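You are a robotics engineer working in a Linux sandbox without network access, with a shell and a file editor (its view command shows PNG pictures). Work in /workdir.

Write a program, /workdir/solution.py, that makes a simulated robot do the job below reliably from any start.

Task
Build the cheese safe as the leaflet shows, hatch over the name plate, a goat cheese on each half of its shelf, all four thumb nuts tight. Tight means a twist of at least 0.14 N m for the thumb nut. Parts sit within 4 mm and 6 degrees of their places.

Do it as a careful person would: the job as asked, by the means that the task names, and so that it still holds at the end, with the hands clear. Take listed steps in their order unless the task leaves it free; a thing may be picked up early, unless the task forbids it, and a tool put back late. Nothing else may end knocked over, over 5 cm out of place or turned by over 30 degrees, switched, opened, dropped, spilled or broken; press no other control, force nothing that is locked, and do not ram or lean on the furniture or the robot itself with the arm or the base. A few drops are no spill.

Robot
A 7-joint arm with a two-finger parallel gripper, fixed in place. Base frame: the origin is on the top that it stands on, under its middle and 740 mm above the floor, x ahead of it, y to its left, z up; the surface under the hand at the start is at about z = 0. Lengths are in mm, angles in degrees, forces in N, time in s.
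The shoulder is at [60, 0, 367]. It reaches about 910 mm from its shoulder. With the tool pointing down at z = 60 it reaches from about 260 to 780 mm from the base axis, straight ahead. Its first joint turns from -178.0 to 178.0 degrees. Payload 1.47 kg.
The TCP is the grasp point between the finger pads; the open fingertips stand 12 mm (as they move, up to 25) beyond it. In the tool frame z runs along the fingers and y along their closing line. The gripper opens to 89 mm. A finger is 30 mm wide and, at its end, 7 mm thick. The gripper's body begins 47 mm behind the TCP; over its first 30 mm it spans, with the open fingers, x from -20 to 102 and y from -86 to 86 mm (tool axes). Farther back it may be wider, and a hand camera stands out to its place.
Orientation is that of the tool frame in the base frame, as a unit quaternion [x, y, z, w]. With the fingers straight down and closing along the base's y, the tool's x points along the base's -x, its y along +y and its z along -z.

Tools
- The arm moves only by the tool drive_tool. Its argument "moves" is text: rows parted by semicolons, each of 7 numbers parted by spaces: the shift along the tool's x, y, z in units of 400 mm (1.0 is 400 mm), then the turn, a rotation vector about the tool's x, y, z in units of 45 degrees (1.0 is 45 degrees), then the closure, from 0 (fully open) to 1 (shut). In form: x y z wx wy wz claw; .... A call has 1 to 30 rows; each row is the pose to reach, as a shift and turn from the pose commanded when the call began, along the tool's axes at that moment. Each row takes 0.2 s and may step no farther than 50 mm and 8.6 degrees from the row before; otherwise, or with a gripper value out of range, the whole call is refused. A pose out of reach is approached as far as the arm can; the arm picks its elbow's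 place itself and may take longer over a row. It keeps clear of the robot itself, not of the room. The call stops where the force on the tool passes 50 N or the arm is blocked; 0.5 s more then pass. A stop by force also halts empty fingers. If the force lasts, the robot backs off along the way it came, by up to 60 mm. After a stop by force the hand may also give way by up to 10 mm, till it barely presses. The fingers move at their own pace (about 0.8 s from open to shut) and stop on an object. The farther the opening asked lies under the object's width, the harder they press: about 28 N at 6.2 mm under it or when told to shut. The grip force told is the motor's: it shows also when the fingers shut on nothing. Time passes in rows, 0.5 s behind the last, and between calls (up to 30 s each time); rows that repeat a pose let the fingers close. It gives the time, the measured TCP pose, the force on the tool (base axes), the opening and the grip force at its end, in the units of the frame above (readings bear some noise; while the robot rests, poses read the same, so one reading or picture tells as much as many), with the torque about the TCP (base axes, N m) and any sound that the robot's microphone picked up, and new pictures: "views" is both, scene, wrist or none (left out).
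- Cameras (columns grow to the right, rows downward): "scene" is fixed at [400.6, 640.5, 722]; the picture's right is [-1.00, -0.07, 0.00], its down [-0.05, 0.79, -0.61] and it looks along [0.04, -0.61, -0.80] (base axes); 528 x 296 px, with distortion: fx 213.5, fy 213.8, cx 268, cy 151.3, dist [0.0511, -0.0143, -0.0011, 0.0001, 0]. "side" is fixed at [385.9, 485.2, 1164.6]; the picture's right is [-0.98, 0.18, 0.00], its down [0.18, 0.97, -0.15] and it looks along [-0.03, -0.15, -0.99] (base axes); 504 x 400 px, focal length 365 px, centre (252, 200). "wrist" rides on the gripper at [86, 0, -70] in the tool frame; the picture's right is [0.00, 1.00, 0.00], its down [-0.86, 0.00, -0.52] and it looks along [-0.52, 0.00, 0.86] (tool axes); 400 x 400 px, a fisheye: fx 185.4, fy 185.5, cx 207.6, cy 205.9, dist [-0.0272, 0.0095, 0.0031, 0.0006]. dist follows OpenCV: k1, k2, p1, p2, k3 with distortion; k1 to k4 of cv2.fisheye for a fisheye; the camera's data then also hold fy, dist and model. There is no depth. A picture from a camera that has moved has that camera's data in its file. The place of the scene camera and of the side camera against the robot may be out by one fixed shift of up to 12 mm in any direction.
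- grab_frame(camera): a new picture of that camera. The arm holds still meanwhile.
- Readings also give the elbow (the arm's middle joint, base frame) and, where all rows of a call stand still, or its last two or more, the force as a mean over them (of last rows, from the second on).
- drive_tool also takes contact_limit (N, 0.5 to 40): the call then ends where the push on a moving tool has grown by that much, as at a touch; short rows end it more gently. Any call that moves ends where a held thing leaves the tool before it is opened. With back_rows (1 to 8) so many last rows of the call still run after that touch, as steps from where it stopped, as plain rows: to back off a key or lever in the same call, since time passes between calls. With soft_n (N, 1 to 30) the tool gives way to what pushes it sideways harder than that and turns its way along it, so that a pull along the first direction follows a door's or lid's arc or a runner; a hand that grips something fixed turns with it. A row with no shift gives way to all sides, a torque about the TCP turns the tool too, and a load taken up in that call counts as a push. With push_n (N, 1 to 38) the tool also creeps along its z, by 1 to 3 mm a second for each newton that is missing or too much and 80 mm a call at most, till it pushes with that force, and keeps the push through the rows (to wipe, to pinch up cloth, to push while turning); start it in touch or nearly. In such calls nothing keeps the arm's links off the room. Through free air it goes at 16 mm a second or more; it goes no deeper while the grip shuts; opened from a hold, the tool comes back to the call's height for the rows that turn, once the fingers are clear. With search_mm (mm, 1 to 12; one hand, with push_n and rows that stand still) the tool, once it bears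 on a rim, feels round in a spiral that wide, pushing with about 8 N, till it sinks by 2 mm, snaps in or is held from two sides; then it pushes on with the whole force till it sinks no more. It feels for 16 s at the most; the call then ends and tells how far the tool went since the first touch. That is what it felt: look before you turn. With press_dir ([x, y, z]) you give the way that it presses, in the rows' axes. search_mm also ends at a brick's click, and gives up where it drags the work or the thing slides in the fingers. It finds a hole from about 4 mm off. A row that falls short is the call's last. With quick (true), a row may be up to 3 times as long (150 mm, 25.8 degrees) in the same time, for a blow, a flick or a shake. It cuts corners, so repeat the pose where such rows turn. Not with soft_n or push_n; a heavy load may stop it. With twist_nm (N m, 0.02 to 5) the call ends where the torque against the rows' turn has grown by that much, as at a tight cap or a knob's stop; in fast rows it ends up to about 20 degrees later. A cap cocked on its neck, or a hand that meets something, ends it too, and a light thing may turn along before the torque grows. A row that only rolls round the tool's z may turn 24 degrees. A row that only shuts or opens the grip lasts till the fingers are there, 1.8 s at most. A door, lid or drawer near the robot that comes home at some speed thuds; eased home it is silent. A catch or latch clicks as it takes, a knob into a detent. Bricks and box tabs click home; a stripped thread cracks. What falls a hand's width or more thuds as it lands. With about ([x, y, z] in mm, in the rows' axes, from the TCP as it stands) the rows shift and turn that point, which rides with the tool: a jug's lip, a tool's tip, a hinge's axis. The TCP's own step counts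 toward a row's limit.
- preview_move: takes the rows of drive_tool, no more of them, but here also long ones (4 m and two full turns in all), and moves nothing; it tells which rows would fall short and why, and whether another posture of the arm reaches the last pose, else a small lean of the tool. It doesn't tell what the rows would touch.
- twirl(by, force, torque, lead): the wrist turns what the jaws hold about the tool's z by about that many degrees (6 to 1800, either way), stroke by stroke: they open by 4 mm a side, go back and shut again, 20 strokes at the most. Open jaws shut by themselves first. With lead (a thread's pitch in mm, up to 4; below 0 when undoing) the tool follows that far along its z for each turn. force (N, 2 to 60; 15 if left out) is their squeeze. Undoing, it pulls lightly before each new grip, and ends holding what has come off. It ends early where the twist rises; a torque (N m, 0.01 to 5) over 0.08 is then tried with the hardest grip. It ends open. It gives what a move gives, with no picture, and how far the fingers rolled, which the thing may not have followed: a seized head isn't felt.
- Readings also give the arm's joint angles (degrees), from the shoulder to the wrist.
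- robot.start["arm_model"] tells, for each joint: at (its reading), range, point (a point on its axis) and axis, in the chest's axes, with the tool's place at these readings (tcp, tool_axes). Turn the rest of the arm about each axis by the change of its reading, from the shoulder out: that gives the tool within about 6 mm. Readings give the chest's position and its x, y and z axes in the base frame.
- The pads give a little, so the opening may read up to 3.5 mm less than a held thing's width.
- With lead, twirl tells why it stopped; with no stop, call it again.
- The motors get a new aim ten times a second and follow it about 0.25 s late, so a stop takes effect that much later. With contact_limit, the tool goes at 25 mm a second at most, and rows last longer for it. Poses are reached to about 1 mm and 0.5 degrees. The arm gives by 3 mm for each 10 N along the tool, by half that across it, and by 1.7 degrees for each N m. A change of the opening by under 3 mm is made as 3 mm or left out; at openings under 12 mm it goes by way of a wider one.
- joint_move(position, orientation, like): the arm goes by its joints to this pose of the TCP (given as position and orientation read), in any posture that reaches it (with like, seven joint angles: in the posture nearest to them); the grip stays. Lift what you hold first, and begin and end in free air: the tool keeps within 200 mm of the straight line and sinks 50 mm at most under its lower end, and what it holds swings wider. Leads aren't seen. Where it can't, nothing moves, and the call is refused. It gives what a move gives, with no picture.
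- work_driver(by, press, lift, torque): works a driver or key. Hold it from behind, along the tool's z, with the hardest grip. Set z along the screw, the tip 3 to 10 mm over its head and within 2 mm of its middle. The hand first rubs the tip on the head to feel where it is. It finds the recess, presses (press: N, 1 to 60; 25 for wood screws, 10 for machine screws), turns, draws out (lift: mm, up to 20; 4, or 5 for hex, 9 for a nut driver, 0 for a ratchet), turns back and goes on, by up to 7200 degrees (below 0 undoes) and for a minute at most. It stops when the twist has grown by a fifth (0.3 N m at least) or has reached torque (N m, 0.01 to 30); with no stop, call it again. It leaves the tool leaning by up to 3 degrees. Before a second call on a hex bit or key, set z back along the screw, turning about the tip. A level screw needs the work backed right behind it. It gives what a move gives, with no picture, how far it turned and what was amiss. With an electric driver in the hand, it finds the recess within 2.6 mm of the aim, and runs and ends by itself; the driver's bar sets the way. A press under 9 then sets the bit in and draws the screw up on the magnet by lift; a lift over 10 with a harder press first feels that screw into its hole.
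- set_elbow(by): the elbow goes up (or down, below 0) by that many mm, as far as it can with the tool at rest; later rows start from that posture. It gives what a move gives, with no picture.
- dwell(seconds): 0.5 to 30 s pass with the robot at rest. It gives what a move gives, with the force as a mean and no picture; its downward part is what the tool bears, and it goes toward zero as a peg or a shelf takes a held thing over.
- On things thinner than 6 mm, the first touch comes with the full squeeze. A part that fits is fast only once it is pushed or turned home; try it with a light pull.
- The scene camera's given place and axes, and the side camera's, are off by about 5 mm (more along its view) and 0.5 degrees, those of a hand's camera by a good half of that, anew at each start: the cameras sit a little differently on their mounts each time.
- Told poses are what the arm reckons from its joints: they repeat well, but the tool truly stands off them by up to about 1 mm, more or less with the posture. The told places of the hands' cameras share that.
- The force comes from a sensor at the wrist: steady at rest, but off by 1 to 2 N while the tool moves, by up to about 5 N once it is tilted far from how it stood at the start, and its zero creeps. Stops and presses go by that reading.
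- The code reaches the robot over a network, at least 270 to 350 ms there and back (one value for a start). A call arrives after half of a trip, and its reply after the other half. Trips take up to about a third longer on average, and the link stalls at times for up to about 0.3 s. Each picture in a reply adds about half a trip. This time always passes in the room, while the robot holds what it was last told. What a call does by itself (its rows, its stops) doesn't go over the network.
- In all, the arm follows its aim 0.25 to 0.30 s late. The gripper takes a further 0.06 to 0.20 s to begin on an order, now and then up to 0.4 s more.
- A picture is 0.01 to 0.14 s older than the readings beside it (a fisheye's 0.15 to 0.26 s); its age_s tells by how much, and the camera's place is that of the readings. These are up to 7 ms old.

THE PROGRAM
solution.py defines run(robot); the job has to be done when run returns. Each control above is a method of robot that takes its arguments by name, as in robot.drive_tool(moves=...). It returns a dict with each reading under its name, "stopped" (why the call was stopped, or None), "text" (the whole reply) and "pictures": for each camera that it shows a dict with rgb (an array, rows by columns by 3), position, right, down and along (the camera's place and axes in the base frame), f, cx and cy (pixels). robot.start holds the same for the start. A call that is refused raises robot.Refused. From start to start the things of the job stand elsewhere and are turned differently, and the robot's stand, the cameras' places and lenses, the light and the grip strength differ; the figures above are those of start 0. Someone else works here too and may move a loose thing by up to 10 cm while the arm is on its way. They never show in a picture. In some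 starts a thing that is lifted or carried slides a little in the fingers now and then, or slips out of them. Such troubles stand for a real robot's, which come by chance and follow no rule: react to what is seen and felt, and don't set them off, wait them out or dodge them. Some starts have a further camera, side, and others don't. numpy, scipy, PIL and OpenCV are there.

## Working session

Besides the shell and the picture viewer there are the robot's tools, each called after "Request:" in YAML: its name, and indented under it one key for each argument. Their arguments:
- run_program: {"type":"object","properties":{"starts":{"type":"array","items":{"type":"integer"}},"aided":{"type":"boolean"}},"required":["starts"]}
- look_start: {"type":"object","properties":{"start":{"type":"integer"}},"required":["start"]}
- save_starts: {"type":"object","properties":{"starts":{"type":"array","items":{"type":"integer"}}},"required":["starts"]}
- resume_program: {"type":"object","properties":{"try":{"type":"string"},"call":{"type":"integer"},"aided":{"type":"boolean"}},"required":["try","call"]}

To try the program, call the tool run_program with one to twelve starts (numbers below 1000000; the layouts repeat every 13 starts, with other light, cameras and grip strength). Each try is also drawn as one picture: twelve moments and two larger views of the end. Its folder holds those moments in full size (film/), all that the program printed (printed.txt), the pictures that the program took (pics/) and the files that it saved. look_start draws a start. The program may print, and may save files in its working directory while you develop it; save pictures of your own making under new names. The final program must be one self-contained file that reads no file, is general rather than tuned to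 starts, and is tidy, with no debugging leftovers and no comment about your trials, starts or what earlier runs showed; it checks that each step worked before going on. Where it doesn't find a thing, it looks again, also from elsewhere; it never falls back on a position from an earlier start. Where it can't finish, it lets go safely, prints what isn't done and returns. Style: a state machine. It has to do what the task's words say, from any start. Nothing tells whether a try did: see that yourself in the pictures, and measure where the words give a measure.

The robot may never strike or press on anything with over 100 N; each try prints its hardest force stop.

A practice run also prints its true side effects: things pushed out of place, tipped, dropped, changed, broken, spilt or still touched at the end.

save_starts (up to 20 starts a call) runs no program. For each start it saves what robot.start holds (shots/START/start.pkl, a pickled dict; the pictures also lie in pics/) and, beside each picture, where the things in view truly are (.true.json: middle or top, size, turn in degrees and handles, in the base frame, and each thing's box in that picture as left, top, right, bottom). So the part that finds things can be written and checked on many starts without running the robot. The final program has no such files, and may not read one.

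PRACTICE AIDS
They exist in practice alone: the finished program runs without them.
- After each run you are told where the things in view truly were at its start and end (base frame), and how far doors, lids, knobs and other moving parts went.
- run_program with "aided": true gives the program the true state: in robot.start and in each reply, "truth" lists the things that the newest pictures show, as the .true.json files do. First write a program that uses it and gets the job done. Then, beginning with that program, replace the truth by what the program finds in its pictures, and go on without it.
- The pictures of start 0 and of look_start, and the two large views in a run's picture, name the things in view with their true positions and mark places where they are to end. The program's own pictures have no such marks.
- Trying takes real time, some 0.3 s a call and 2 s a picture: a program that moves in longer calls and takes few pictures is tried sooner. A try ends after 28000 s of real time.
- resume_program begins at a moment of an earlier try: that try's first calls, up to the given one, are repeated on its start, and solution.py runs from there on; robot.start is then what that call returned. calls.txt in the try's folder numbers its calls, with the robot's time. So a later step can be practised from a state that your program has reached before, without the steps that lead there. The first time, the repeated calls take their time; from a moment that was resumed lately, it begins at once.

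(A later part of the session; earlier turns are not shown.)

View /workdir/v/scene_0.png

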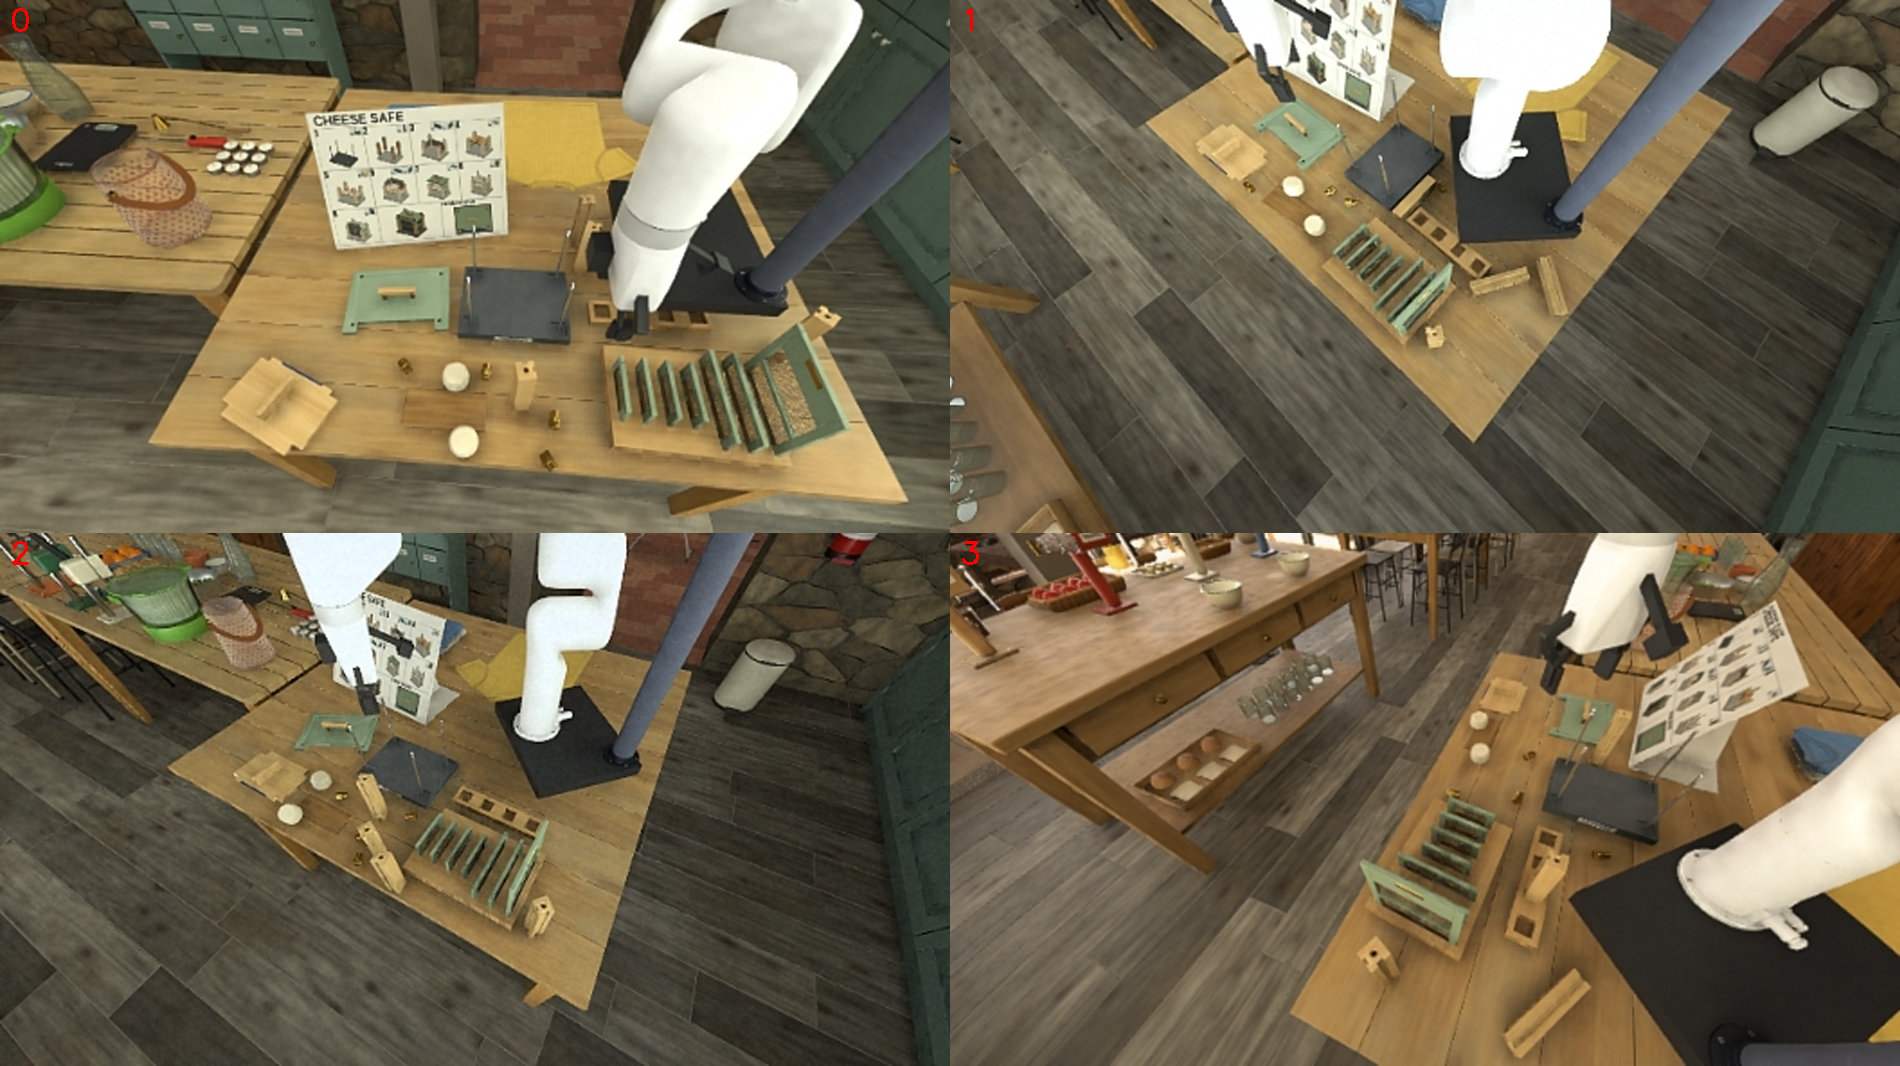

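View /workdir/v/scene_1.png

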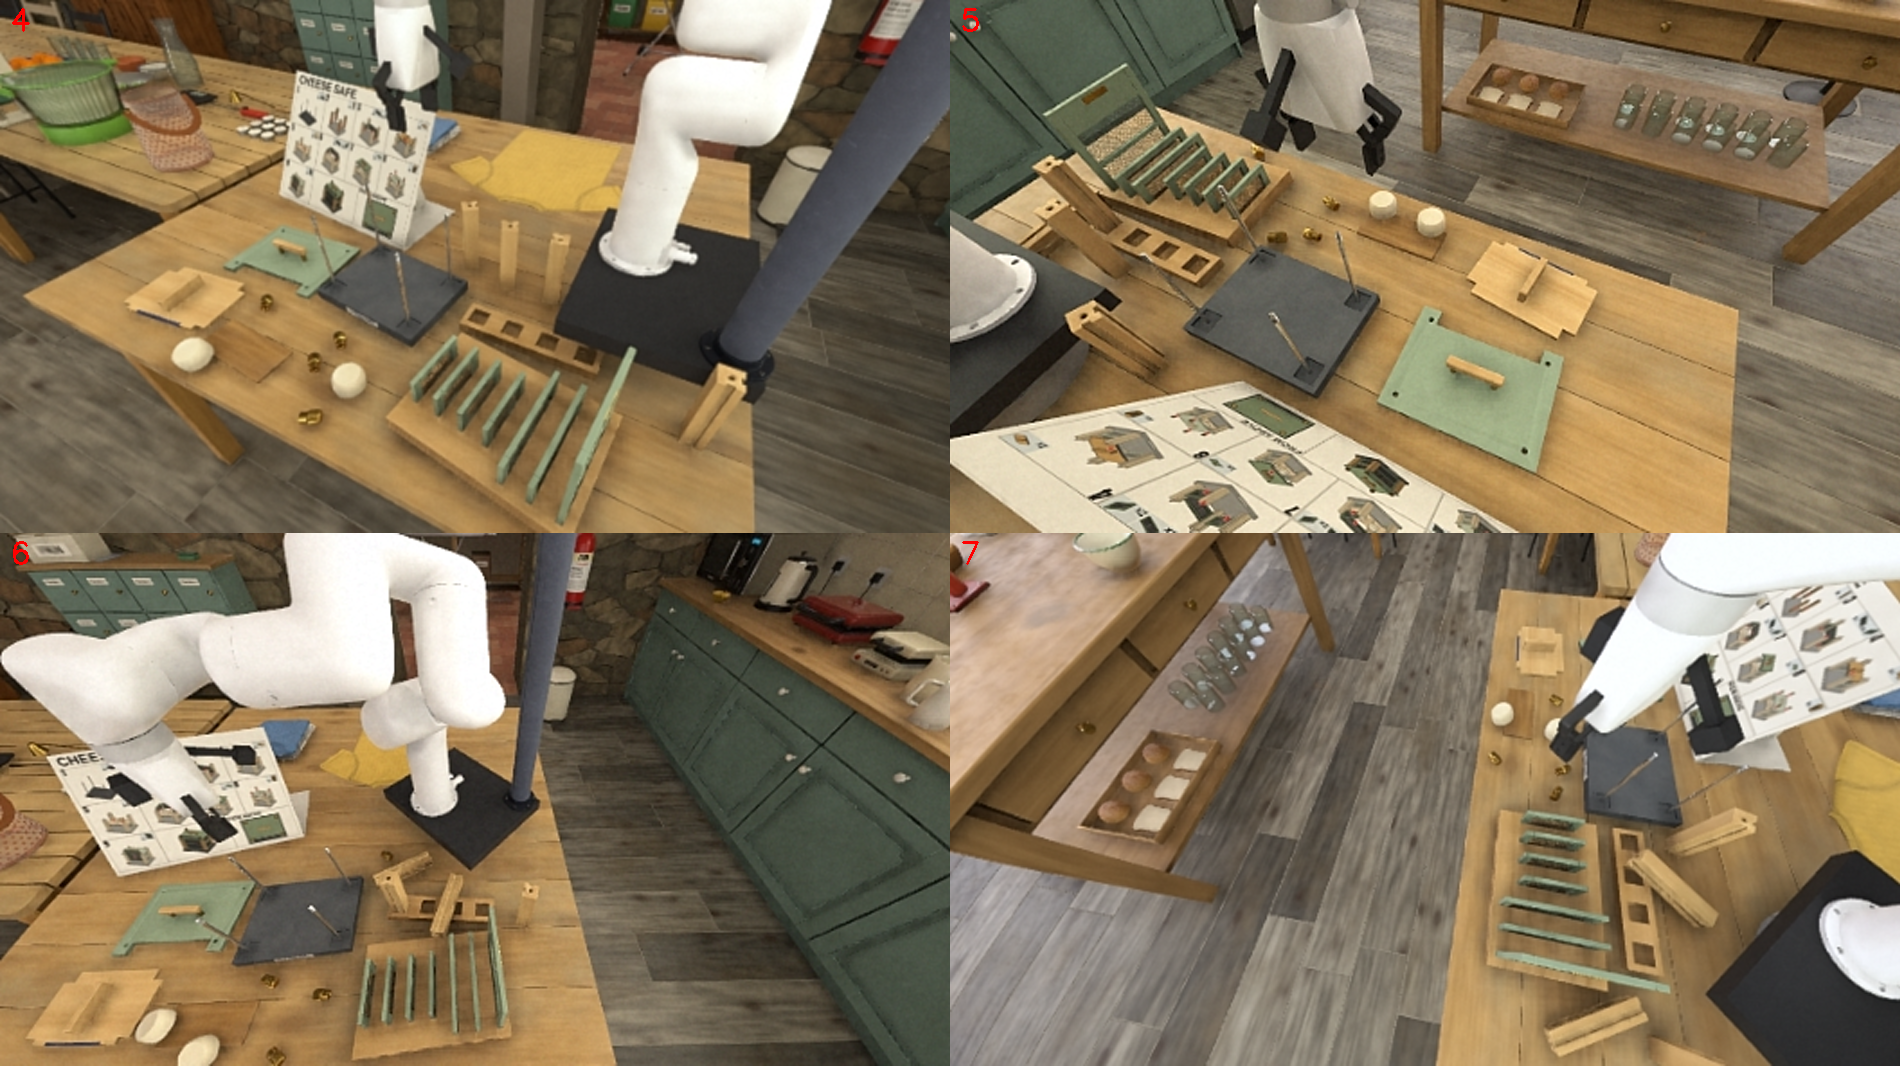

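View /workdir/v/scene_2.png

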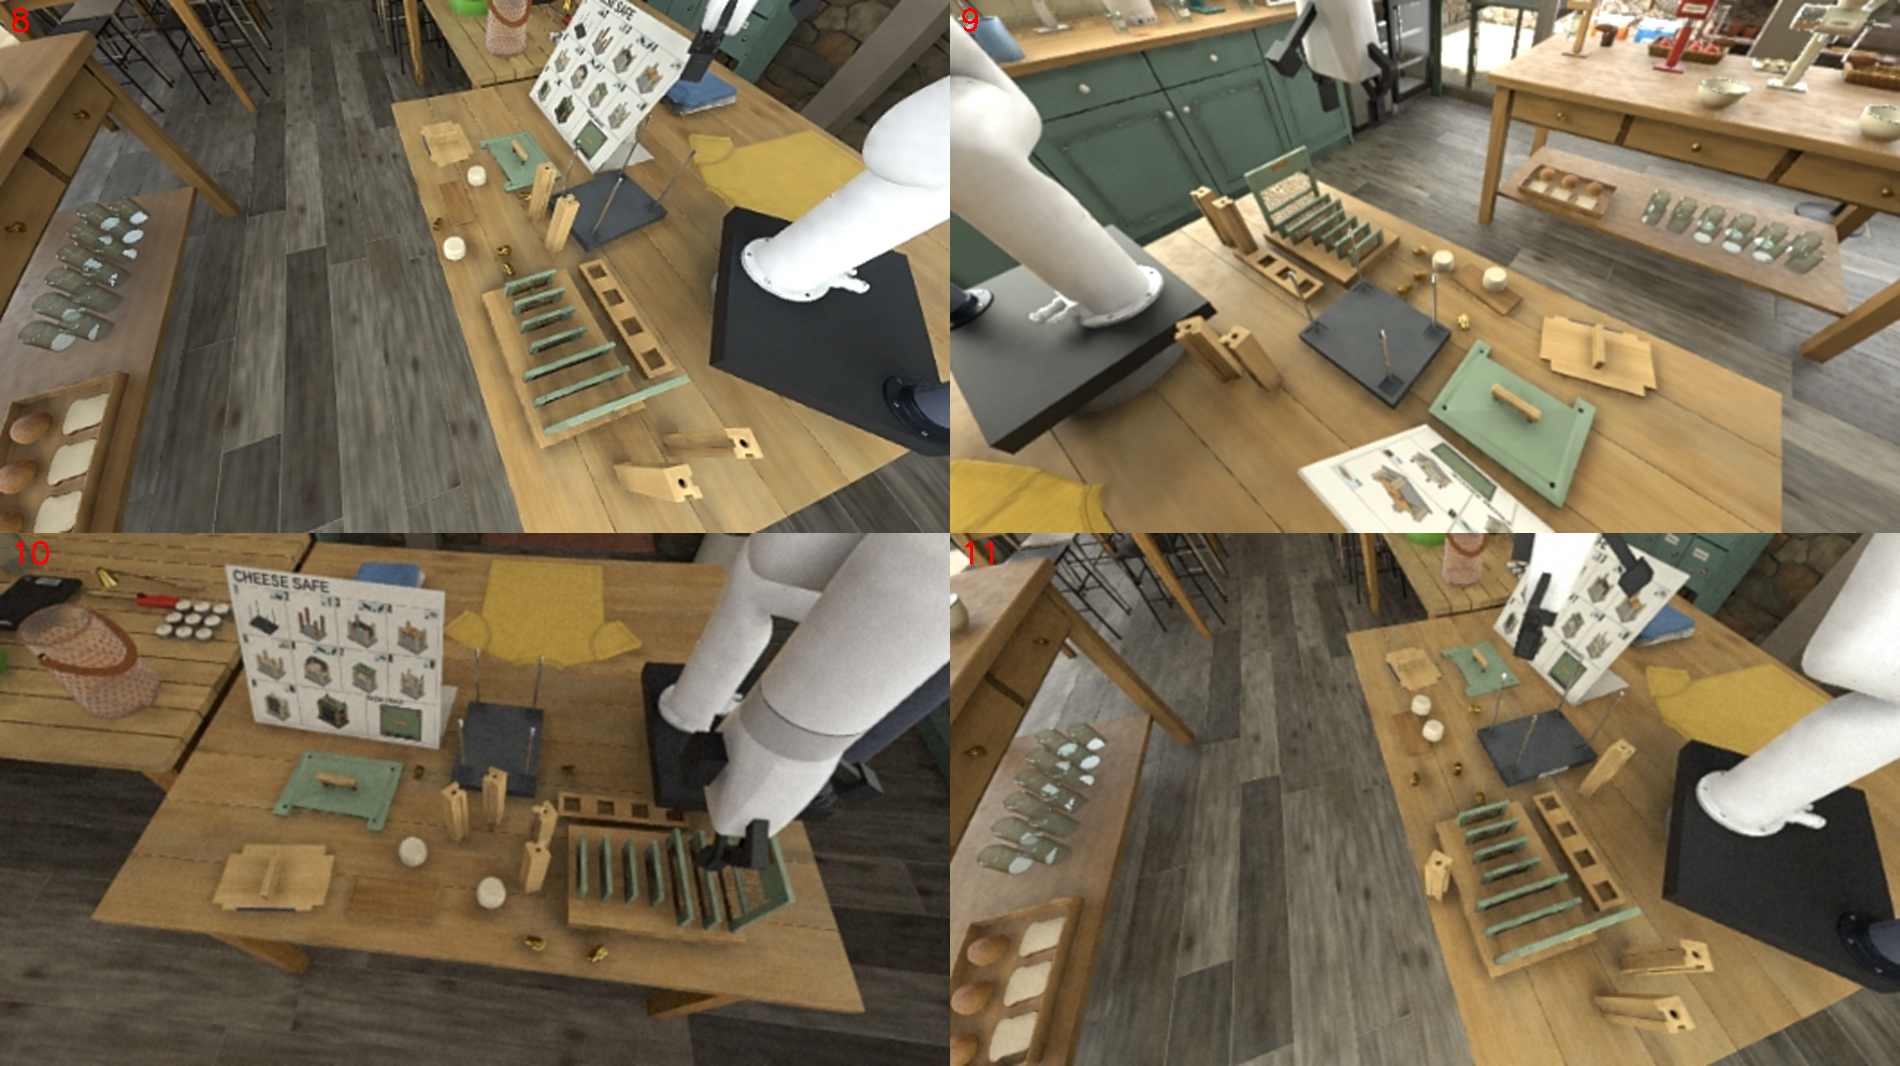

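View /workdir/v/side_1.png

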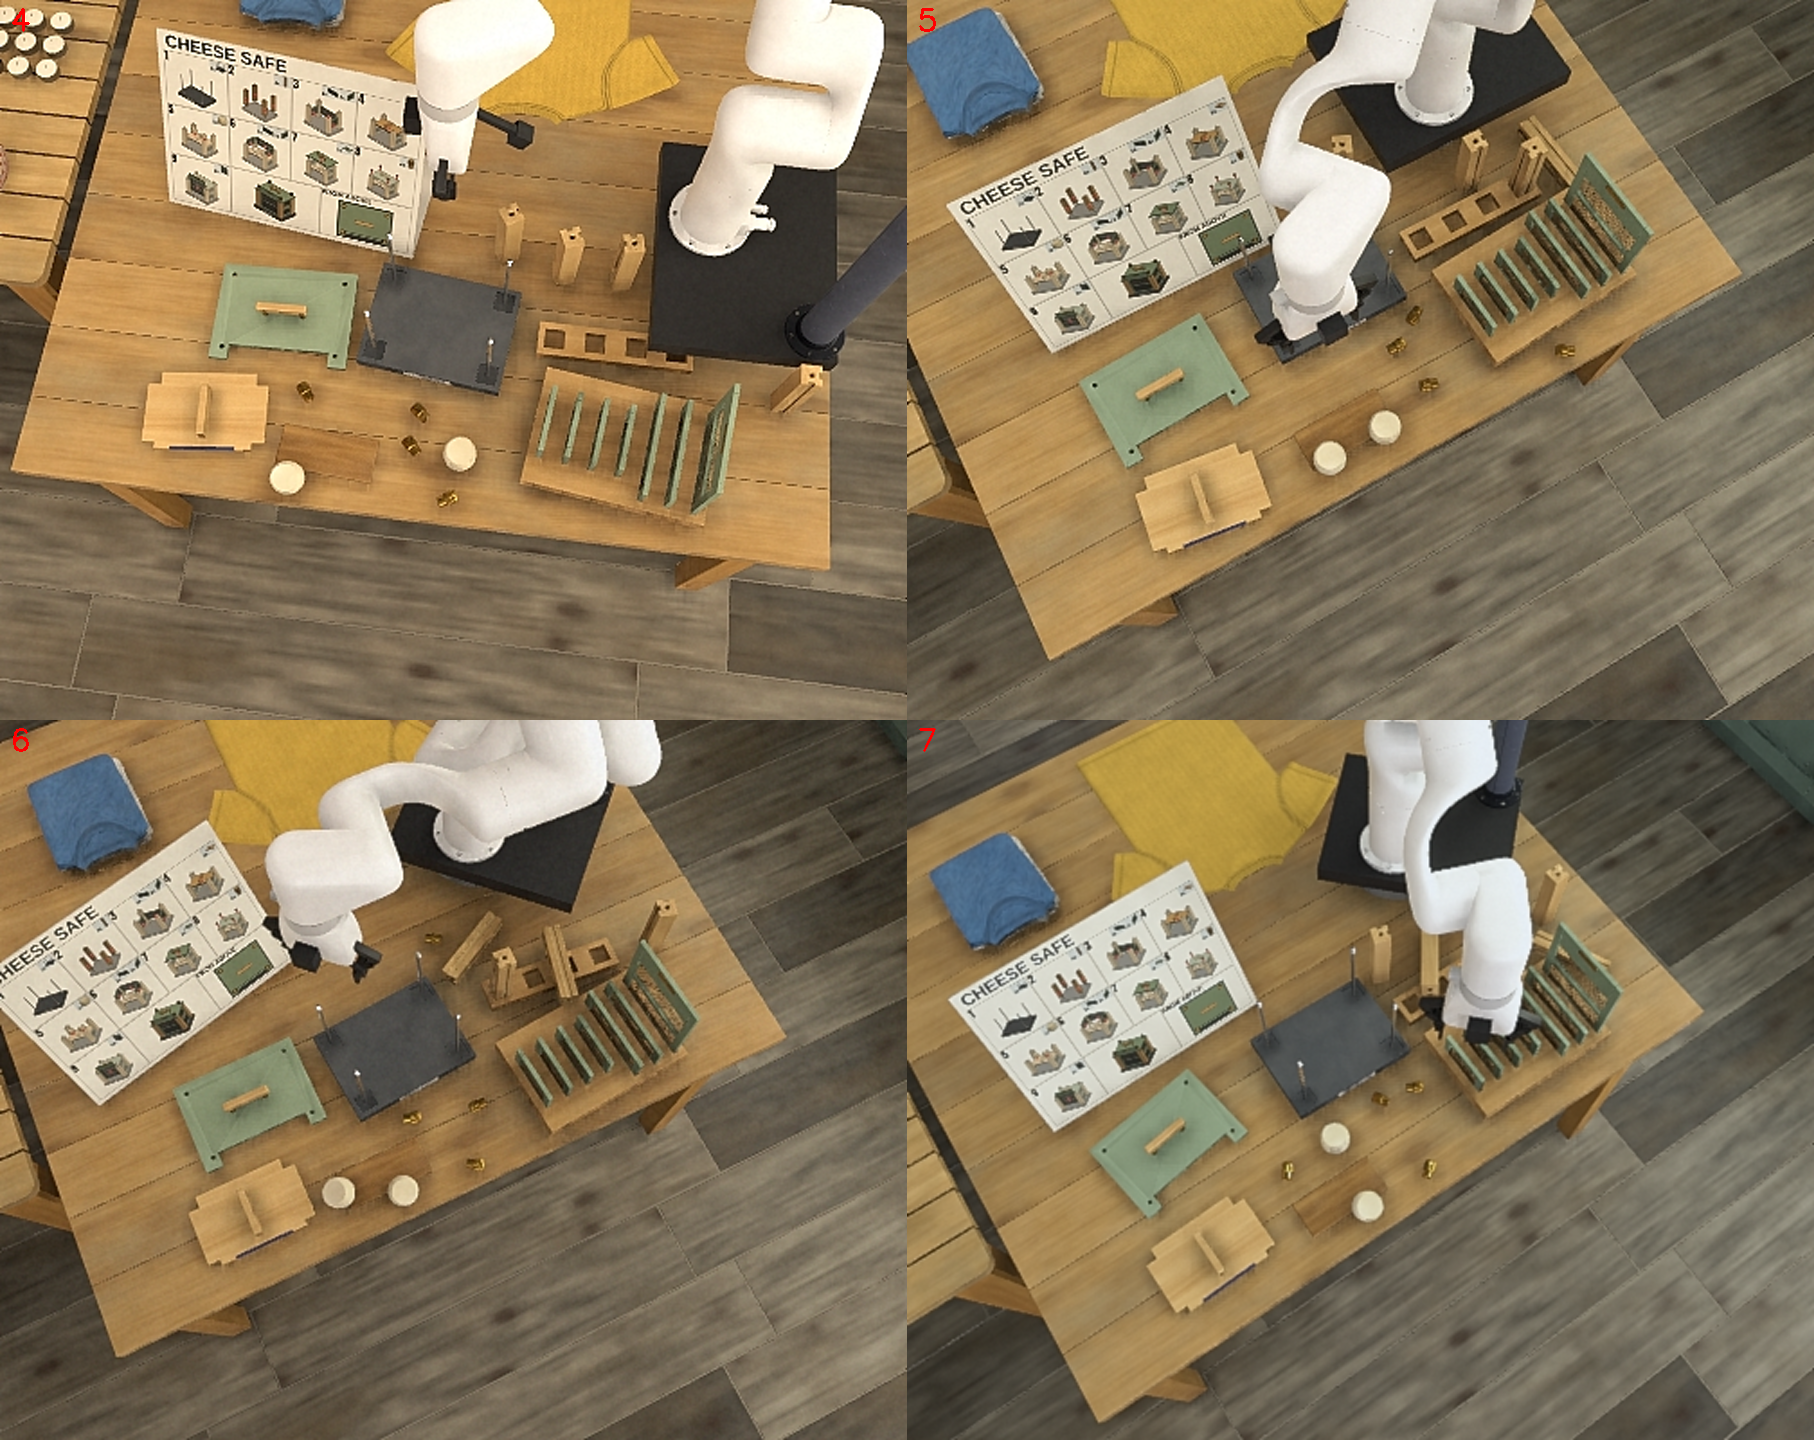

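Request:
look_start:
  start: 6

```text
clock: 0.0
position: [455.5, -82.4, 298.3]
orientation: [-0.001, 1.0, 0.0, 0.0]
force: [0.0, 0.0, 0.0]
wrist_torque: [0.0, 0.0, 0.0]
opening: 88.7
finger_force: 0.1
joint angles: [-100.5, -54.3, 70.9, 129.0, 51.1, 80.8, 127.5]
elbow: [150.0, 215.0, 551.9]
chest position: [0.0, -0.1, 367.2]
chest axes: [[1.0, 0.0002, 0.0], [-0.0002, 1.0, 0.0], [0.0, 0.0, 1.0]]
pictures: runs/002_start6/pics/000_scene.png, runs/002_start6/pics/000_wrist.png, runs/002_start6/pics/000_side.png
```

```bash
mkdir -p /workdir/dev; cd /workdir; cat > dev/lib0.py <<'EOF'
import math, pickle, time
import numpy as np, cv2
from scipy.spatial.transform import Rotation as Rot

def unit(v):
    v=np.asarray(v,float); return v/np.linalg.norm(v)
def rz(d):
    return Rot.from_euler('z',d,degrees=True).as_matrix()
def rv(v):
    return Rot.from_rotvec(np.radians(np.asarray(v,float))).as_matrix()
def down(yaw):
    """fingers down, tool x (camera side) pointing to azimuth yaw"""
    return rz(yaw)@np.diag([1.,-1,-1])
def project(c,P):
    P=np.asarray(P,float)-c['position']
    x,y,z=P@c['right'],P@c['down'],P@c['along']
    m=c.get('model')
    if m=='fisheye':
        r=np.hypot(x,y)+1e-12; t=np.arctan2(r,z); k=c['dist']; t2=t*t
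        s=t*(1+t2*(k[0]+t2*(k[1]+t2*(k[2]+t2*k[3]))))/r
        u,v=x*s,y*s
    else:
        u,v=x/z,y/z
        if m=='radial':
            k=c['dist']; r2=u*u+v*v; s=1+r2*(k[0]+r2*(k[1]+r2*k[4]))
            u,v=u*s+2*k[2]*u*v+k[3]*(r2+2*u*u), v*s+k[2]*(r2+2*v*v)+2*k[3]*u*v
    return np.stack([c['f']*u+c['cx'],c.get('fy',c['f'])*v+c['cy']],-1)
def rays(c,uv):
    uv=np.asarray(uv,float)
    u=(uv[...,0]-c['cx'])/c['f']; v=(uv[...,1]-c['cy'])/c.get('fy',c['f'])
    m=c.get('model')
    if m=='fisheye':
        r=np.hypot(u,v)+1e-12; k=c['dist']; t=r.copy()
        for _ in range(8):
            t2=t*t; t=r/(1+t2*(k[0]+t2*(k[1]+t2*(k[2]+t2*k[3]))))
        d=np.stack([u/r*np.sin(t),v/r*np.sin(t),np.cos(t)],-1)
    else:
        if m=='radial':
            k=c['dist']; u0,v0=u,v
            for _ in range(10):
                r2=u*u+v*v; s=1+r2*(k[0]+r2*(k[1]+r2*k[4]))
                u,v=(u0-2*k[2]*u*v-k[3]*(r2+2*u*u))/s,(v0-k[2]*(r2+2*v*v)-2*k[3]*u*v)/s
        d=np.stack([u,v,np.ones_like(u)],-1); d/=np.linalg.norm(d,axis=-1,keepdims=True)
    return d@np.array([c['right'],c['down'],c['along']])
def onplane(c,uv,z):
    d=rays(c,uv); return c['position']+d*((z-c['position'][2])/d[...,2])[...,None]
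def triang(obs):
    A=np.zeros((3,3));b=np.zeros(3)
    for c,uv in obs:
        d=rays(c,uv);M=np.eye(3)-np.outer(d,d);A+=M;b+=M@c['position']
    return np.linalg.solve(A,b)
EOF
python3 -c "
import sys; sys.path.insert(0,'dev')
from lib0 import *
s=pickle.load(open('shots/0/start.pkl','rb'))['pictures']
a,b=s['scene'],s['side']
for n,p,q in [('TL',(510,187),(142,192)),('TR',(840,170),(596,36)),('BR',(847,390),(674,305)),('BL',(560,416),(314,438))]:
    print(n,triang([(a,np.array(p)/3-.33),(b,np.array(q)/3-.33)]))
for p in [(556,660),(704,634),(837,688),(836,753)]: print(onplane(b,np.array(p)/3-.33,9))
"
```

```text
TL [ 825.49777511 -105.07160376  269.84503374]
TR [ 409.46152404 -183.68794866  267.1861048 ]
BR [382.56276157 -39.5553828   -0.99802987]
BL [ 8.01525065e+02  4.18220011e+01 -6.56142309e-01]
[574.11562426 332.91855468   9.        ]
[415.27256959 333.92755363   9.        ]
[287.33415339 415.72351947   9.        ]
[301.37480296 482.15246732   9.        ]
```

```bash
cd /workdir; cat > dev/arm0.py <<'EOF'
class Arm:
    def __init__(s,robot):
        s.r=robot; s.take(robot.start); s.cp=s.p.copy(); s.cR=s.R.copy(); s.grip=0.; s.n=0; s.log=[]
    def take(s,d):
        s.last=d
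        if 'position' in d:
            s.p=np.array(d['position'],float); s.R=Rot.from_quat(d['orientation']).as_matrix()
        return d
    def go(s,p=None,R=None,grip=None,step=40,ang=8,hold=0,**kw):
        p=s.cp if p is None else np.asarray(p,float); R=s.cR if R is None else R
        if grip is not None: s.grip=grip
        p0,R0=s.cp.copy(),s.cR.copy()
        w=Rot.from_matrix(R0.T@R).as_rotvec()
        n=max(1,math.ceil(np.linalg.norm(p-p0)/step),math.ceil(np.degrees(np.linalg.norm(w))/ang))
        poses=[(p0+(p-p0)*i/n,R0@Rot.from_rotvec(w*i/n).as_matrix()) for i in range(1,n+1)]
        poses+=[poses[-1]]*hold
        while poses:
            part,poses=poses[:20],poses[20:]
            rows=['%.6f %.6f %.6f %.6f %.6f %.6f %.4f'%(*(s.cR.T@(q-s.cp)/400),*(np.degrees(Rot.from_matrix(s.cR.T@Q).as_rotvec())/45),s.grip) for q,Q in part]
            d=s.take(s.r.drive_tool(moves='; '.join(rows),**kw))
            s.cp,s.cR=part[-1]
            err=np.linalg.norm(s.p-s.cp); ea=np.degrees(Rot.from_matrix(s.R.T@s.cR).magnitude())
            print('go',np.round(s.cp,1),'got',s.p,'err %.2f %.2f'%(err,ea),d['joint angles'],d['force'],d['opening'],d['stopped'],'t',d['clock'])
            if d['stopped'] or err>4 or ea>2:
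                print(d['text']); s.cp,s.cR=s.p.copy(),s.R.copy(); break
        return d
    def jm(s,p,R,like=None):
        kw={} if like is None else dict(like=list(like))
        try:
            d=s.take(s.r.joint_move(position=[float(v) for v in p],orientation=[float(v) for v in Rot.from_matrix(R).as_quat()],**kw))
        except s.r.Refused as e:
            print('refused',e); return None
        print('jm',np.round(p,1),'got',s.p,d['joint angles'],d['stopped'],'t',d['clock'])
        s.cp,s.cR=np.array(p,float),R
        return d
    def snap(s,name,cam='wrist'):
        d=s.r.grab_frame(camera=cam)
        c=d['pictures'][cam]
        s.log.append(dict(name=name,cam=c,p=s.p,R=s.R,truth=d.get('truth'),opening=s.last['opening'],q=s.last['joint angles']))
        pickle.dump(s.log,open('log.pkl','wb'))
        if s.n==0: print(d['text'],list(d.keys()))
        s.n+=1
        return c
CAM=np.array([86.,0,-70])
EOF
cat > dev/e1.py <<'EOF'
def run(robot):
    a=Arm(robot)
    print(robot.start.get('truth'))
    a.go(a.p+[0,0,130])
    print(a.last['text'])
    TL=np.array([825.,-105,270]);TR=np.array([409.,-184,267]);BL=np.array([801.,42,0])
    ex=unit(TR-TL);ey=unit(BL-TL);n=unit(np.cross(ey,ex))
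    if n[2]<0:n=-n
    print(n)
    a.go([560,250,430],down(-100))
    a.go([560,250,430],down(-79))
    # camera above the fingers, looking at the leaflet
    az=np.degrees(np.arctan2(-n[1],-n[0]))
    for tilt,rows in [(55,[50]),(55,[140]),(50,[215])]:
        R=down(az)@rv([0,tilt,0])
        for v in rows:
            for u in ([350,260,160,70] if v!=140 else [70,160,260,350]):
                c=TL+ex*u+ey*v+n*125
                p=c-R@CAM
                if v==215: p[2]=max(p[2],105)
                if v==215 and u==350: continue
                a.go(p,R,grip=0)
                a.snap(f'leaf_{u}_{v}')
    a.go(a.cp+[0,40,250])
EOF
cat dev/lib0.py dev/arm0.py dev/e1.py > solution.py; python3 -c "
import sys; sys.path.insert(0,'dev')
from lib0 import *
TL=np.array([825.,-105,270]);TR=np.array([409.,-184,267]);BL=np.array([801.,42,0])
ex=unit(TR-TL);ey=unit(BL-TL);n=unit(np.cross(ey,ex));n*=np.sign(n[2]);print(n)
az=np.degrees(np.arctan2(-n[1],-n[0]));print(az)
R=down(az)@rv([0,55,0]);print(R)
for v in [50,140,215]:
  for u in [70,160,260,350]: print(u,v,TL+ex*u+ey*v+n*125-R@np.array([86,0,-70.]))
"
```

```text
[-0.16673758  0.85967389  0.48286579]
-79.02351301004391
[[ 0.10921248 -0.9817054   0.15597158]
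 [-0.56308309 -0.19040614 -0.80416599]
 [ 0.81915204  0.         -0.57357644]]
70 50 [733.02276812   5.36911565 175.48466397]
160 50 [644.60522785 -11.42171532 174.84703747]
260 50 [546.36351643 -30.07819417 174.13856359]
350 50 [457.94597616 -46.86902514 173.5009371 ]
70 140 [726.01793577  48.27371381  96.6803    ]
160 140 [637.60039549  31.48288284  96.04267351]
260 140 [539.35868408  12.82640399  95.33419963]
350 140 [450.9411438   -3.96442697  94.69657313]
70 215 [720.18057547  84.02754561  31.00999669]
160 215 [631.7630352   67.23671464  30.3723702 ]
260 215 [533.52132378  48.58023579  29.66389632]
350 215 [445.10378351  31.78940483  29.02626983]
```

```bash
cd /workdir; cat > dev/e1.py <<'EOF'
def run(robot):
    a=Arm(robot)
    print(robot.start.get('truth'))
    a.go(a.p+[0,0,130])
    print(a.last['text'])
    TL=np.array([825.,-105,270]);TR=np.array([409.,-184,267]);BL=np.array([801.,42,0])
    ex=unit(TR-TL);ey=unit(BL-TL);n=unit(np.cross(ey,ex))
    if n[2]<0:n=-n
    a.go([560,250,430],down(-120))
    a.go([560,100,430],down(-79))
    az=np.degrees(np.arctan2(-n[1],-n[0]))
    R=down(az)@rv([0,55,0])
    a.go([560,0,330],R)
    for v,us in [(-5,[350,260,160,70]),(85,[70,160,245]),(160,[245,160,70])]:
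        for u in us:
            c=TL+ex*u+ey*v+n*110
            p=c-R@CAM
            a.go(p,R,grip=0)
            a.snap(f'leaf_{u}_{v}')
    a.go(a.cp+[0,40,250])
EOF
cat dev/lib0.py dev/arm0.py dev/e1.py > solution.py
```

```text
(no output)
```

Request:
run_program:
  starts: [0]
  aided: true

```text
start 0: the program ran to its end; ended at 26 s after 25 calls; force stops 0; side effects: none; picture: runs/003_start0/film.png
truly, at the start (base frame, mm): slate base middle [360.0, 185.0, 92.0], turned -180.0 degrees; grooved post middle [346.0, 392.0, 73.0], turned -169.0 degrees; grooved post middle [209.0, 74.0, 73.0], turned 161.0 degrees; grooved post middle [-153.0, 259.0, 73.0], turned -137.0 degrees; grooved post middle [212.0, -10.0, 73.0], turned 5.0 degrees; short screen middle [170.0, 370.0, 39.0], turned -92.0 degrees; short screen middle [130.0, 371.0, 39.0], turned -92.0 degrees; short screen middle [90.0, 372.0, 39.0], turned -92.0 degrees; short screen middle [50.0, 374.0, 39.0], turned -92.0 degrees; long screen middle [10.0, 375.0, 39.0], turned -92.0 degrees; long screen middle [-30.0, 376.0, 39.0], turned -92.0 degrees; sliding hatch middle [-70.0, 377.0, 93.0], turned -92.0 degrees; divided shelf middle [785.0, 423.0, 17.0], turned -23.0 degrees; goat cheese middle [468.0, 357.0, 15.0], turned 100.0 degrees; goat cheese middle [441.0, 471.0, 19.0], turned -164.0 degrees; notched roof middle [612.0, 185.0, 22.0], turned -174.0 degrees
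truly, at the end (base frame, mm): slate base middle [360.0, 185.0, 92.0], turned -180.0 degrees; grooved post middle [346.0, 392.0, 73.0], turned -169.0 degrees; grooved post middle [209.0, 74.0, 73.0], turned 161.0 degrees; grooved post middle [-153.0, 259.0, 73.0], turned -137.0 degrees; grooved post middle [212.0, -10.0, 73.0], turned 5.0 degrees; short screen middle [170.0, 370.0, 39.0], turned -92.0 degrees; short screen middle [130.0, 371.0, 39.0], turned -92.0 degrees; short screen middle [90.0, 372.0, 39.0], turned -92.0 degrees; short screen middle [50.0, 374.0, 39.0], turned -92.0 degrees; long screen middle [10.0, 375.0, 39.0], turned -92.0 degrees; long screen middle [-30.0, 376.0, 39.0], turned -92.0 degrees; sliding hatch middle [-70.0, 377.0, 93.0], turned -92.0 degrees; divided shelf middle [785.0, 423.0, 17.0], turned -23.0 degrees; goat cheese middle [468.0, 357.0, 15.0], turned 100.0 degrees; goat cheese middle [441.0, 471.0, 19.0], turned -164.0 degrees; notched roof middle [612.0, 185.0, 22.0], turned -174.0 degrees
-51.7, 77.2, -89.2, 131.5, -175.5]
elbow: [345.1, -35.1, 444.0]
out of reach, approached as far as the arm can: row 1 (row 1: joint 7 at its end (1 is at the shoulder); short by 28.0 mm and 5.0 degrees)
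joints allow a turn about the tool's z of: [350.0, 0.0]
chest position: [0.1, -0.0, 367.2]
chest axes: [[1.0, 0.0, 0.0], [0.0, 1.0, 0.0], [0.0, 0.0, 1.0]]
go [638.5  28.1  71.3] got [554.6 230.8 409.6] err 403.21 65.40 [164.3, -81.6, -51.7, 77.8, -89.2, 131.4, -175.4] [-0.2, 0.0, -0.1] 88.9 None t 22.1
clock: 22.1
position: [554.6, 230.8, 409.6]
orientation: [-0.505, 0.863, -0.012, -0.016]
force: [-0.2, 0.0, -0.1]
wrist_torque: [0.01, -0.03, 0.0]
opening: 88.9
finger_force: 0.1
joint angles: [164.3, -81.6, -51.7, 77.8, -89.2, 131.4, -175.4]
elbow: [346.1, -37.0, 441.9]
out of reach, approached as far as the arm can: row 1 (row 1: joint 7 at its end (1 is at the shoulder); short by 34.0 mm and 6.0 degrees)
joints allow a turn about the tool's z of: [350.0, 0.0]
chest position: [0.1, -0.0, 367.2]
chest axes: [[1.0, 0.0, 0.0], [0.0, 1.0, 0.0], [0.0, 0.0, 1.0]]
go [727.   44.9  71.9] got [554.7 230.3 408.4] err 421.02 65.12 [164.7, -81.2, -52.1, 77.0, -89.1, 131.8, -175.2] [0.1, 0.2, 0.0] 88.9 None t 23.7
clock: 23.7
position: [554.7, 230.3, 408.4]
orientation: [-0.501, 0.865, -0.015, -0.022]
force: [0.1, 0.2, 0.0]
wrist_torque: [-0.02, 0.02, 0.01]
opening: 88.9
finger_force: 0.0
joint angles: [164.7, -81.2, -52.1, 77.0, -89.1, 131.8, -175.2]
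elbow: [345.0, -35.3, 444.0]
out of reach, approached as far as the arm can: row 1 (row 1: joint 7 at its end (1 is at the shoulder); short by 37.0 mm and 6.0 degrees)
joints allow a turn about the tool's z of: [350.0, 0.0]
chest position: [0.1, -0.0, 367.2]
chest axes: [[1.0, 0.0, 0.0], [0.0, 1.0, 0.0], [0.0, 0.0, 1.0]]
go [554.7 270.3 658.4] got [554.9 230.2 411.8] err 249.84 0.00 [164.9, -80.7, -52.1, 76.3, -88.9, 131.9, -175.4] [0.0, -0.1, -0.1] 88.9 None t 25.4
clock: 25.4
position: [554.9, 230.2, 411.8]
orientation: [-0.501, 0.865, -0.015, -0.022]
force: [0.0, -0.1, -0.1]
wrist_torque: [0.01, -0.01, 0.01]
opening: 88.9
finger_force: 0.1
joint angles: [164.9, -80.7, -52.1, 76.3, -88.9, 131.9, -175.4]
elbow: [344.9, -34.0, 446.1]
out of reach, approached as far as the arm can: row 1 (row 1: joint 7 at its end (1 is at the shoulder); short by 32.0 mm and 0.0 degrees)
joints allow a turn about the tool's z of: [350.0, 0.0]
chest position: [0.1, -0.0, 367.2]
chest axes: [[1.0, 0.0, 0.0], [0.0, 1.0, 0.0], [0.0, 0.0, 1.0]]
```

```bash
cd /workdir; cat > dev/kin0.py <<'EOF'
class Kin:
    def __init__(s,start):
        m=start['arm_model']
        ax=np.array(start['chest axes'],float); o=np.array(start['chest position'],float)
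        s.at=np.radians(m['at']); s.lim=np.array(m['range'],float)
        s.pt=np.array(m['point'])@ax+o; s.ax=np.array([unit(a) for a in np.array(m['axis'])@ax])
        s.tcp=np.array(m['tcp'])@ax+o; s.R0=Rot.from_matrix((np.array(m['tool_axes'])@ax).T).as_matrix()
        s.K=np.array([[[0,-a[2],a[1]],[a[2],0,-a[0]],[-a[1],a[0],0]] for a in s.ax]); s.K2=s.K@s.K
    def fk(s,q):
        q=np.atleast_2d(q); d=np.radians(q)-s.at; n=len(q)
        R=np.tile(np.eye(3),(n,1,1)); t=np.zeros((n,3)); pts=[]; axs=[]
        for i in range(7):
            pts.append(R@s.pt[i]+t); axs.append(R@s.ax[i])
            E=np.eye(3)+np.sin(d[:,i,None,None])*s.K[i]+(1-np.cos(d[:,i,None,None]))*s.K2[i]
            R=R@E; t=pts[-1]-R@s.pt[i]
        return R@s.tcp+t,R@s.R0,np.stack(pts,1),np.stack(axs,1)
    def ik(s,p,R,seeds,it=60,pull=0.15):
        q=np.array(np.atleast_2d(seeds),float)
        for k in range(it):
            P,Q,pts,axs=s.fk(q)
            e=np.concatenate([(p-P)/300,Rot.from_matrix(R@Q.transpose(0,2,1)).as_rotvec()],1)
            J=np.concatenate([np.cross(axs,P[:,None]-pts)/300,axs],2).transpose(0,2,1)
            Ji=J.transpose(0,2,1)@np.linalg.inv(J@J.transpose(0,2,1)+1e-4*np.eye(6))
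            dq=(Ji@e[...,None])[...,0]
            if k<it-8:
                g=np.zeros_like(q); g[:,2]=-np.radians(q[:,2]); 
                g+=6*np.radians(np.clip(s.lim[:,0]+15-q,0,None)-np.clip(q-s.lim[:,1]+15,0,None))
                dq+=pull*(g-(Ji@(J@g[...,None]))[...,0])
            dq*=np.minimum(1,0.35/np.abs(dq).max(1,keepdims=True).clip(1e-9))
            q=np.clip(q+np.degrees(dq),s.lim[:,0]+3,s.lim[:,1]-3)
        P,Q,_,_=s.fk(q)
        ok=(np.linalg.norm(P-p,axis=1)<0.5)&(Rot.from_matrix(R@Q.transpose(0,2,1)).magnitude()<0.005)
        return q,ok
    def best(s,p,R,near=None):
        az=np.degrees(np.arctan2(p[1],p[0]-60))
        seeds=[[az,0,0,110,j5,70,j7] for j5 in (0,-80,80) for j7 in (-130,-45,45,130)]
        q,ok=s.ik(np.asarray(p,float),R,seeds)
        if not ok.any(): return None
        q=q[ok]; c=np.abs(q[:,2])+0.3*np.abs(q[:,4])+(0 if near is None else 0.1*np.abs(q-near).sum(1))
        return q[c.argmin()]
EOF
cat >> dev/arm0.py <<'EOF'
def jgo(a,k,p,R):
    q=k.best(p,R,np.array(a.last['joint angles']))
    if q is None: print('no ik',p); return None
    print('want',np.round(q))
    return a.jm(p,R,[float(v) for v in q])
EOF
python3 -c "
import sys; sys.path.insert(0,'dev')
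exec(open('dev/lib0.py').read());exec(open('dev/kin0.py').read())
np.set_printoptions(precision=2,suppress=True)
S=[pickle.load(open(f'shots/{i}/start.pkl','rb')) for i in range(20)]
k=Kin(S[0])
for s in S[:8]:
    P,R,pts,ax=k.fk(s['arm_model']['at']); print(P[0]-s['position'])
P,R,pts,ax=k.fk([0]*7);print(P,R,pts,ax)
t=time.time();print(k.best(np.array([560,100,430]),down(-79)),time.time()-t)
for r in range(150,860,50):
    print(r,[None if (q:=k.best(np.array([60+r,0,z]),down(y))) is None else 1 for z in (20,130,350,450) for y in (0,90,170,180)])
"
```

```text
[0.1 0.  0.2]
[ 0.11 -0.17  0.14]
[ 0.17 -0.17  0.31]
[ 0.05 -0.14  0.18]
[0.12 0.06 0.15]
[ 0.04 -0.14  0.19]
[ 0.12 -0.26  0.21]
[ 0.1  -0.42  0.39]
[[ -40.99    0.05 1249.6 ]] [[[-1. -0. -0.]
  [ 0. -1. -0.]
  [-0. -0.  1.]]] [[[  60.1     0.    367.2 ]
  [  60.1     0.    367.2 ]
  [  60.09   -0.02  660.19]
  [ 112.58   -0.06  660.29]
  [  35.12   -0.01 1002.86]
  [  35.12   -0.01 1002.86]
  [ -40.93   -0.   1099.8 ]]] [[[ 0.  0.  1.]
  [ 0.  1.  0.]
  [-0. -0.  1.]
  [ 0.  1.  0.]
  [-0. -0.  1.]
  [ 0.  1.  0.]
  [-0. -0.  1.]]]
[11.32  6.09  0.01 92.79 -0.   81.13 90.32] 0.015925884246826172
150 [1, 1, 1, 1, None, None, None, None, 1, 1, 1, 1, 1, 1, 1, 1]
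200 [1, 1, 1, 1, None, None, None, None, 1, 1, 1, 1, 1, 1, 1, 1]
250 [1, 1, 1, 1, 1, 1, 1, 1, 1, 1, 1, 1, 1, 1, 1, 1]
300 [1, 1, 1, 1, 1, 1, 1, None, 1, 1, 1, 1, 1, 1, 1, 1]
350 [1, 1, 1, 1, 1, 1, 1, None, 1, 1, 1, 1, 1, 1, 1, 1]
400 [1, 1, 1, 1, 1, 1, 1, None, 1, 1, 1, None, 1, 1, 1, None]
450 [1, 1, 1, 1, 1, 1, 1, 1, 1, 1, 1, None, 1, 1, 1, None]
500 [1, 1, 1, 1, 1, 1, 1, 1, 1, 1, 1, None, 1, 1, 1, None]
550 [1, 1, 1, 1, 1, 1, 1, 1, 1, 1, 1, None, 1, 1, 1, None]
600 [1, 1, 1, 1, 1, 1, 1, 1, 1, 1, 1, None, 1, 1, 1, None]
650 [1, 1, 1, 1, 1, 1, 1, 1, 1, 1, 1, None, None, None, None, None]
700 [1, 1, 1, 1, 1, 1, 1, 1, None, None, None, None, None, None, None, None]
750 [None, None, None, None, None, None, None, None, None, None, None, None, None, None, None, None]
800 [None, None, None, None, None, None, None, None, None, None, None, None, None, None, None, None]
850 [None, None, None, None, None, None, None, None, None, None, None, None, None, None, None, None]
```

```bash
cd /workdir; cat > dev/e1.py <<'EOF'
def look(a,k,name,target,dist,az,el,roll=0,jm=False):
    """camera at dist from target, seen from azimuth az, elevation el; camera side of the hand is outward"""
    d=np.array([np.cos(np.radians(el))*np.cos(np.radians(az)),np.cos(np.radians(el))*np.sin(np.radians(az)),np.sin(np.radians(el))])
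    c=np.array(target,float)+dist*d
    R=down(az+roll)
    p=c-R@CAM
    return p,R
def hop(a,k,p,R,zs=330):
    if a.cp[2]<zs: a.go([a.cp[0],a.cp[1],zs])
    if jgo(a,k,[p[0],p[1],max(zs,p[2])],R) is None: return False
    a.go(p,R); return True
def run(robot):
    a=Arm(robot);k=Kin(robot.start)
    a.go(a.p+[0,0,130])
    TL=np.array([825.,-105,270]);TR=np.array([409.,-184,267]);BL=np.array([801.,42,0])
    ex=unit(TR-TL);ey=unit(BL-TL);n=unit(np.cross(ey,ex))
    if n[2]<0:n=-n
    jgo(a,k,[560,100,430],down(-79))
    az=np.degrees(np.arctan2(-n[1],-n[0]))
    R=down(az)@rv([0,55,0])
    a.go([560,0,330],R)
    for v,us in [(-5,[350,260,160,70]),(85,[70,160,245]),(160,[245,160,70])]:
        for u in us:
            c=TL+ex*u+ey*v+n*110
            p=c-R@CAM
            a.go(p,R,grip=0)
            a.snap(f'leaf_{u}_{v}')
    a.go(a.cp+[-100,40,250])
    # post
    for y in (11,101,-79):
        R=down(y); 
        if hop(a,k,np.array([346,392,165.])-R@[25,0,0],R): a.snap(f'post_top_{y}')
        a.go(np.array([346,392,165.])-R@[86,0,0],R); a.snap(f'post_over_{y}')
    # nuts
    for nm,xy,y in [('nutA',(574,333),30),('nutA',(574,333),-60),('nutD',(301,482),90),('nutD',(301,482),30)]:
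        R=down(y)
        if hop(a,k,np.array([*xy,45.])-R@[20,0,0],R): a.snap(f'{nm}_{y}')
    # base
    for y in (90,0,-45):
        R=down(y)
        if hop(a,k,np.array([360,185,215.])+R@[20,0,0],R): a.snap(f'base_{y}')
        a.go(np.array([455,252,200.])-R@[10,0,0],R); a.snap(f'rod_{y}')
    for y in (90,0):
        R=down(y)
        if hop(a,k,np.array([612,185,110.])-R@[30,0,0],R): a.snap(f'roof_{y}')
    R=down(30)@rv([0,35,0])
    if hop(a,k,np.array([715,380,90.]),R,200): a.snap('shelf')
    a.go(a.cp+[-150,-80,200])
    for y in (0,):
        R=down(y)
        if hop(a,k,np.array([80,372,205.]),R): a.snap(f'rack_{y}')
        a.go([0,372,205]); a.snap('rack2')
        a.go([170,370,205]);a.go([170,370,105]); a.snap('rack3')
    a.go(a.cp+[0,0,200])
EOF
cat dev/lib0.py dev/kin0.py dev/arm0.py dev/e1.py > solution.py
```

```text
(no output)
```

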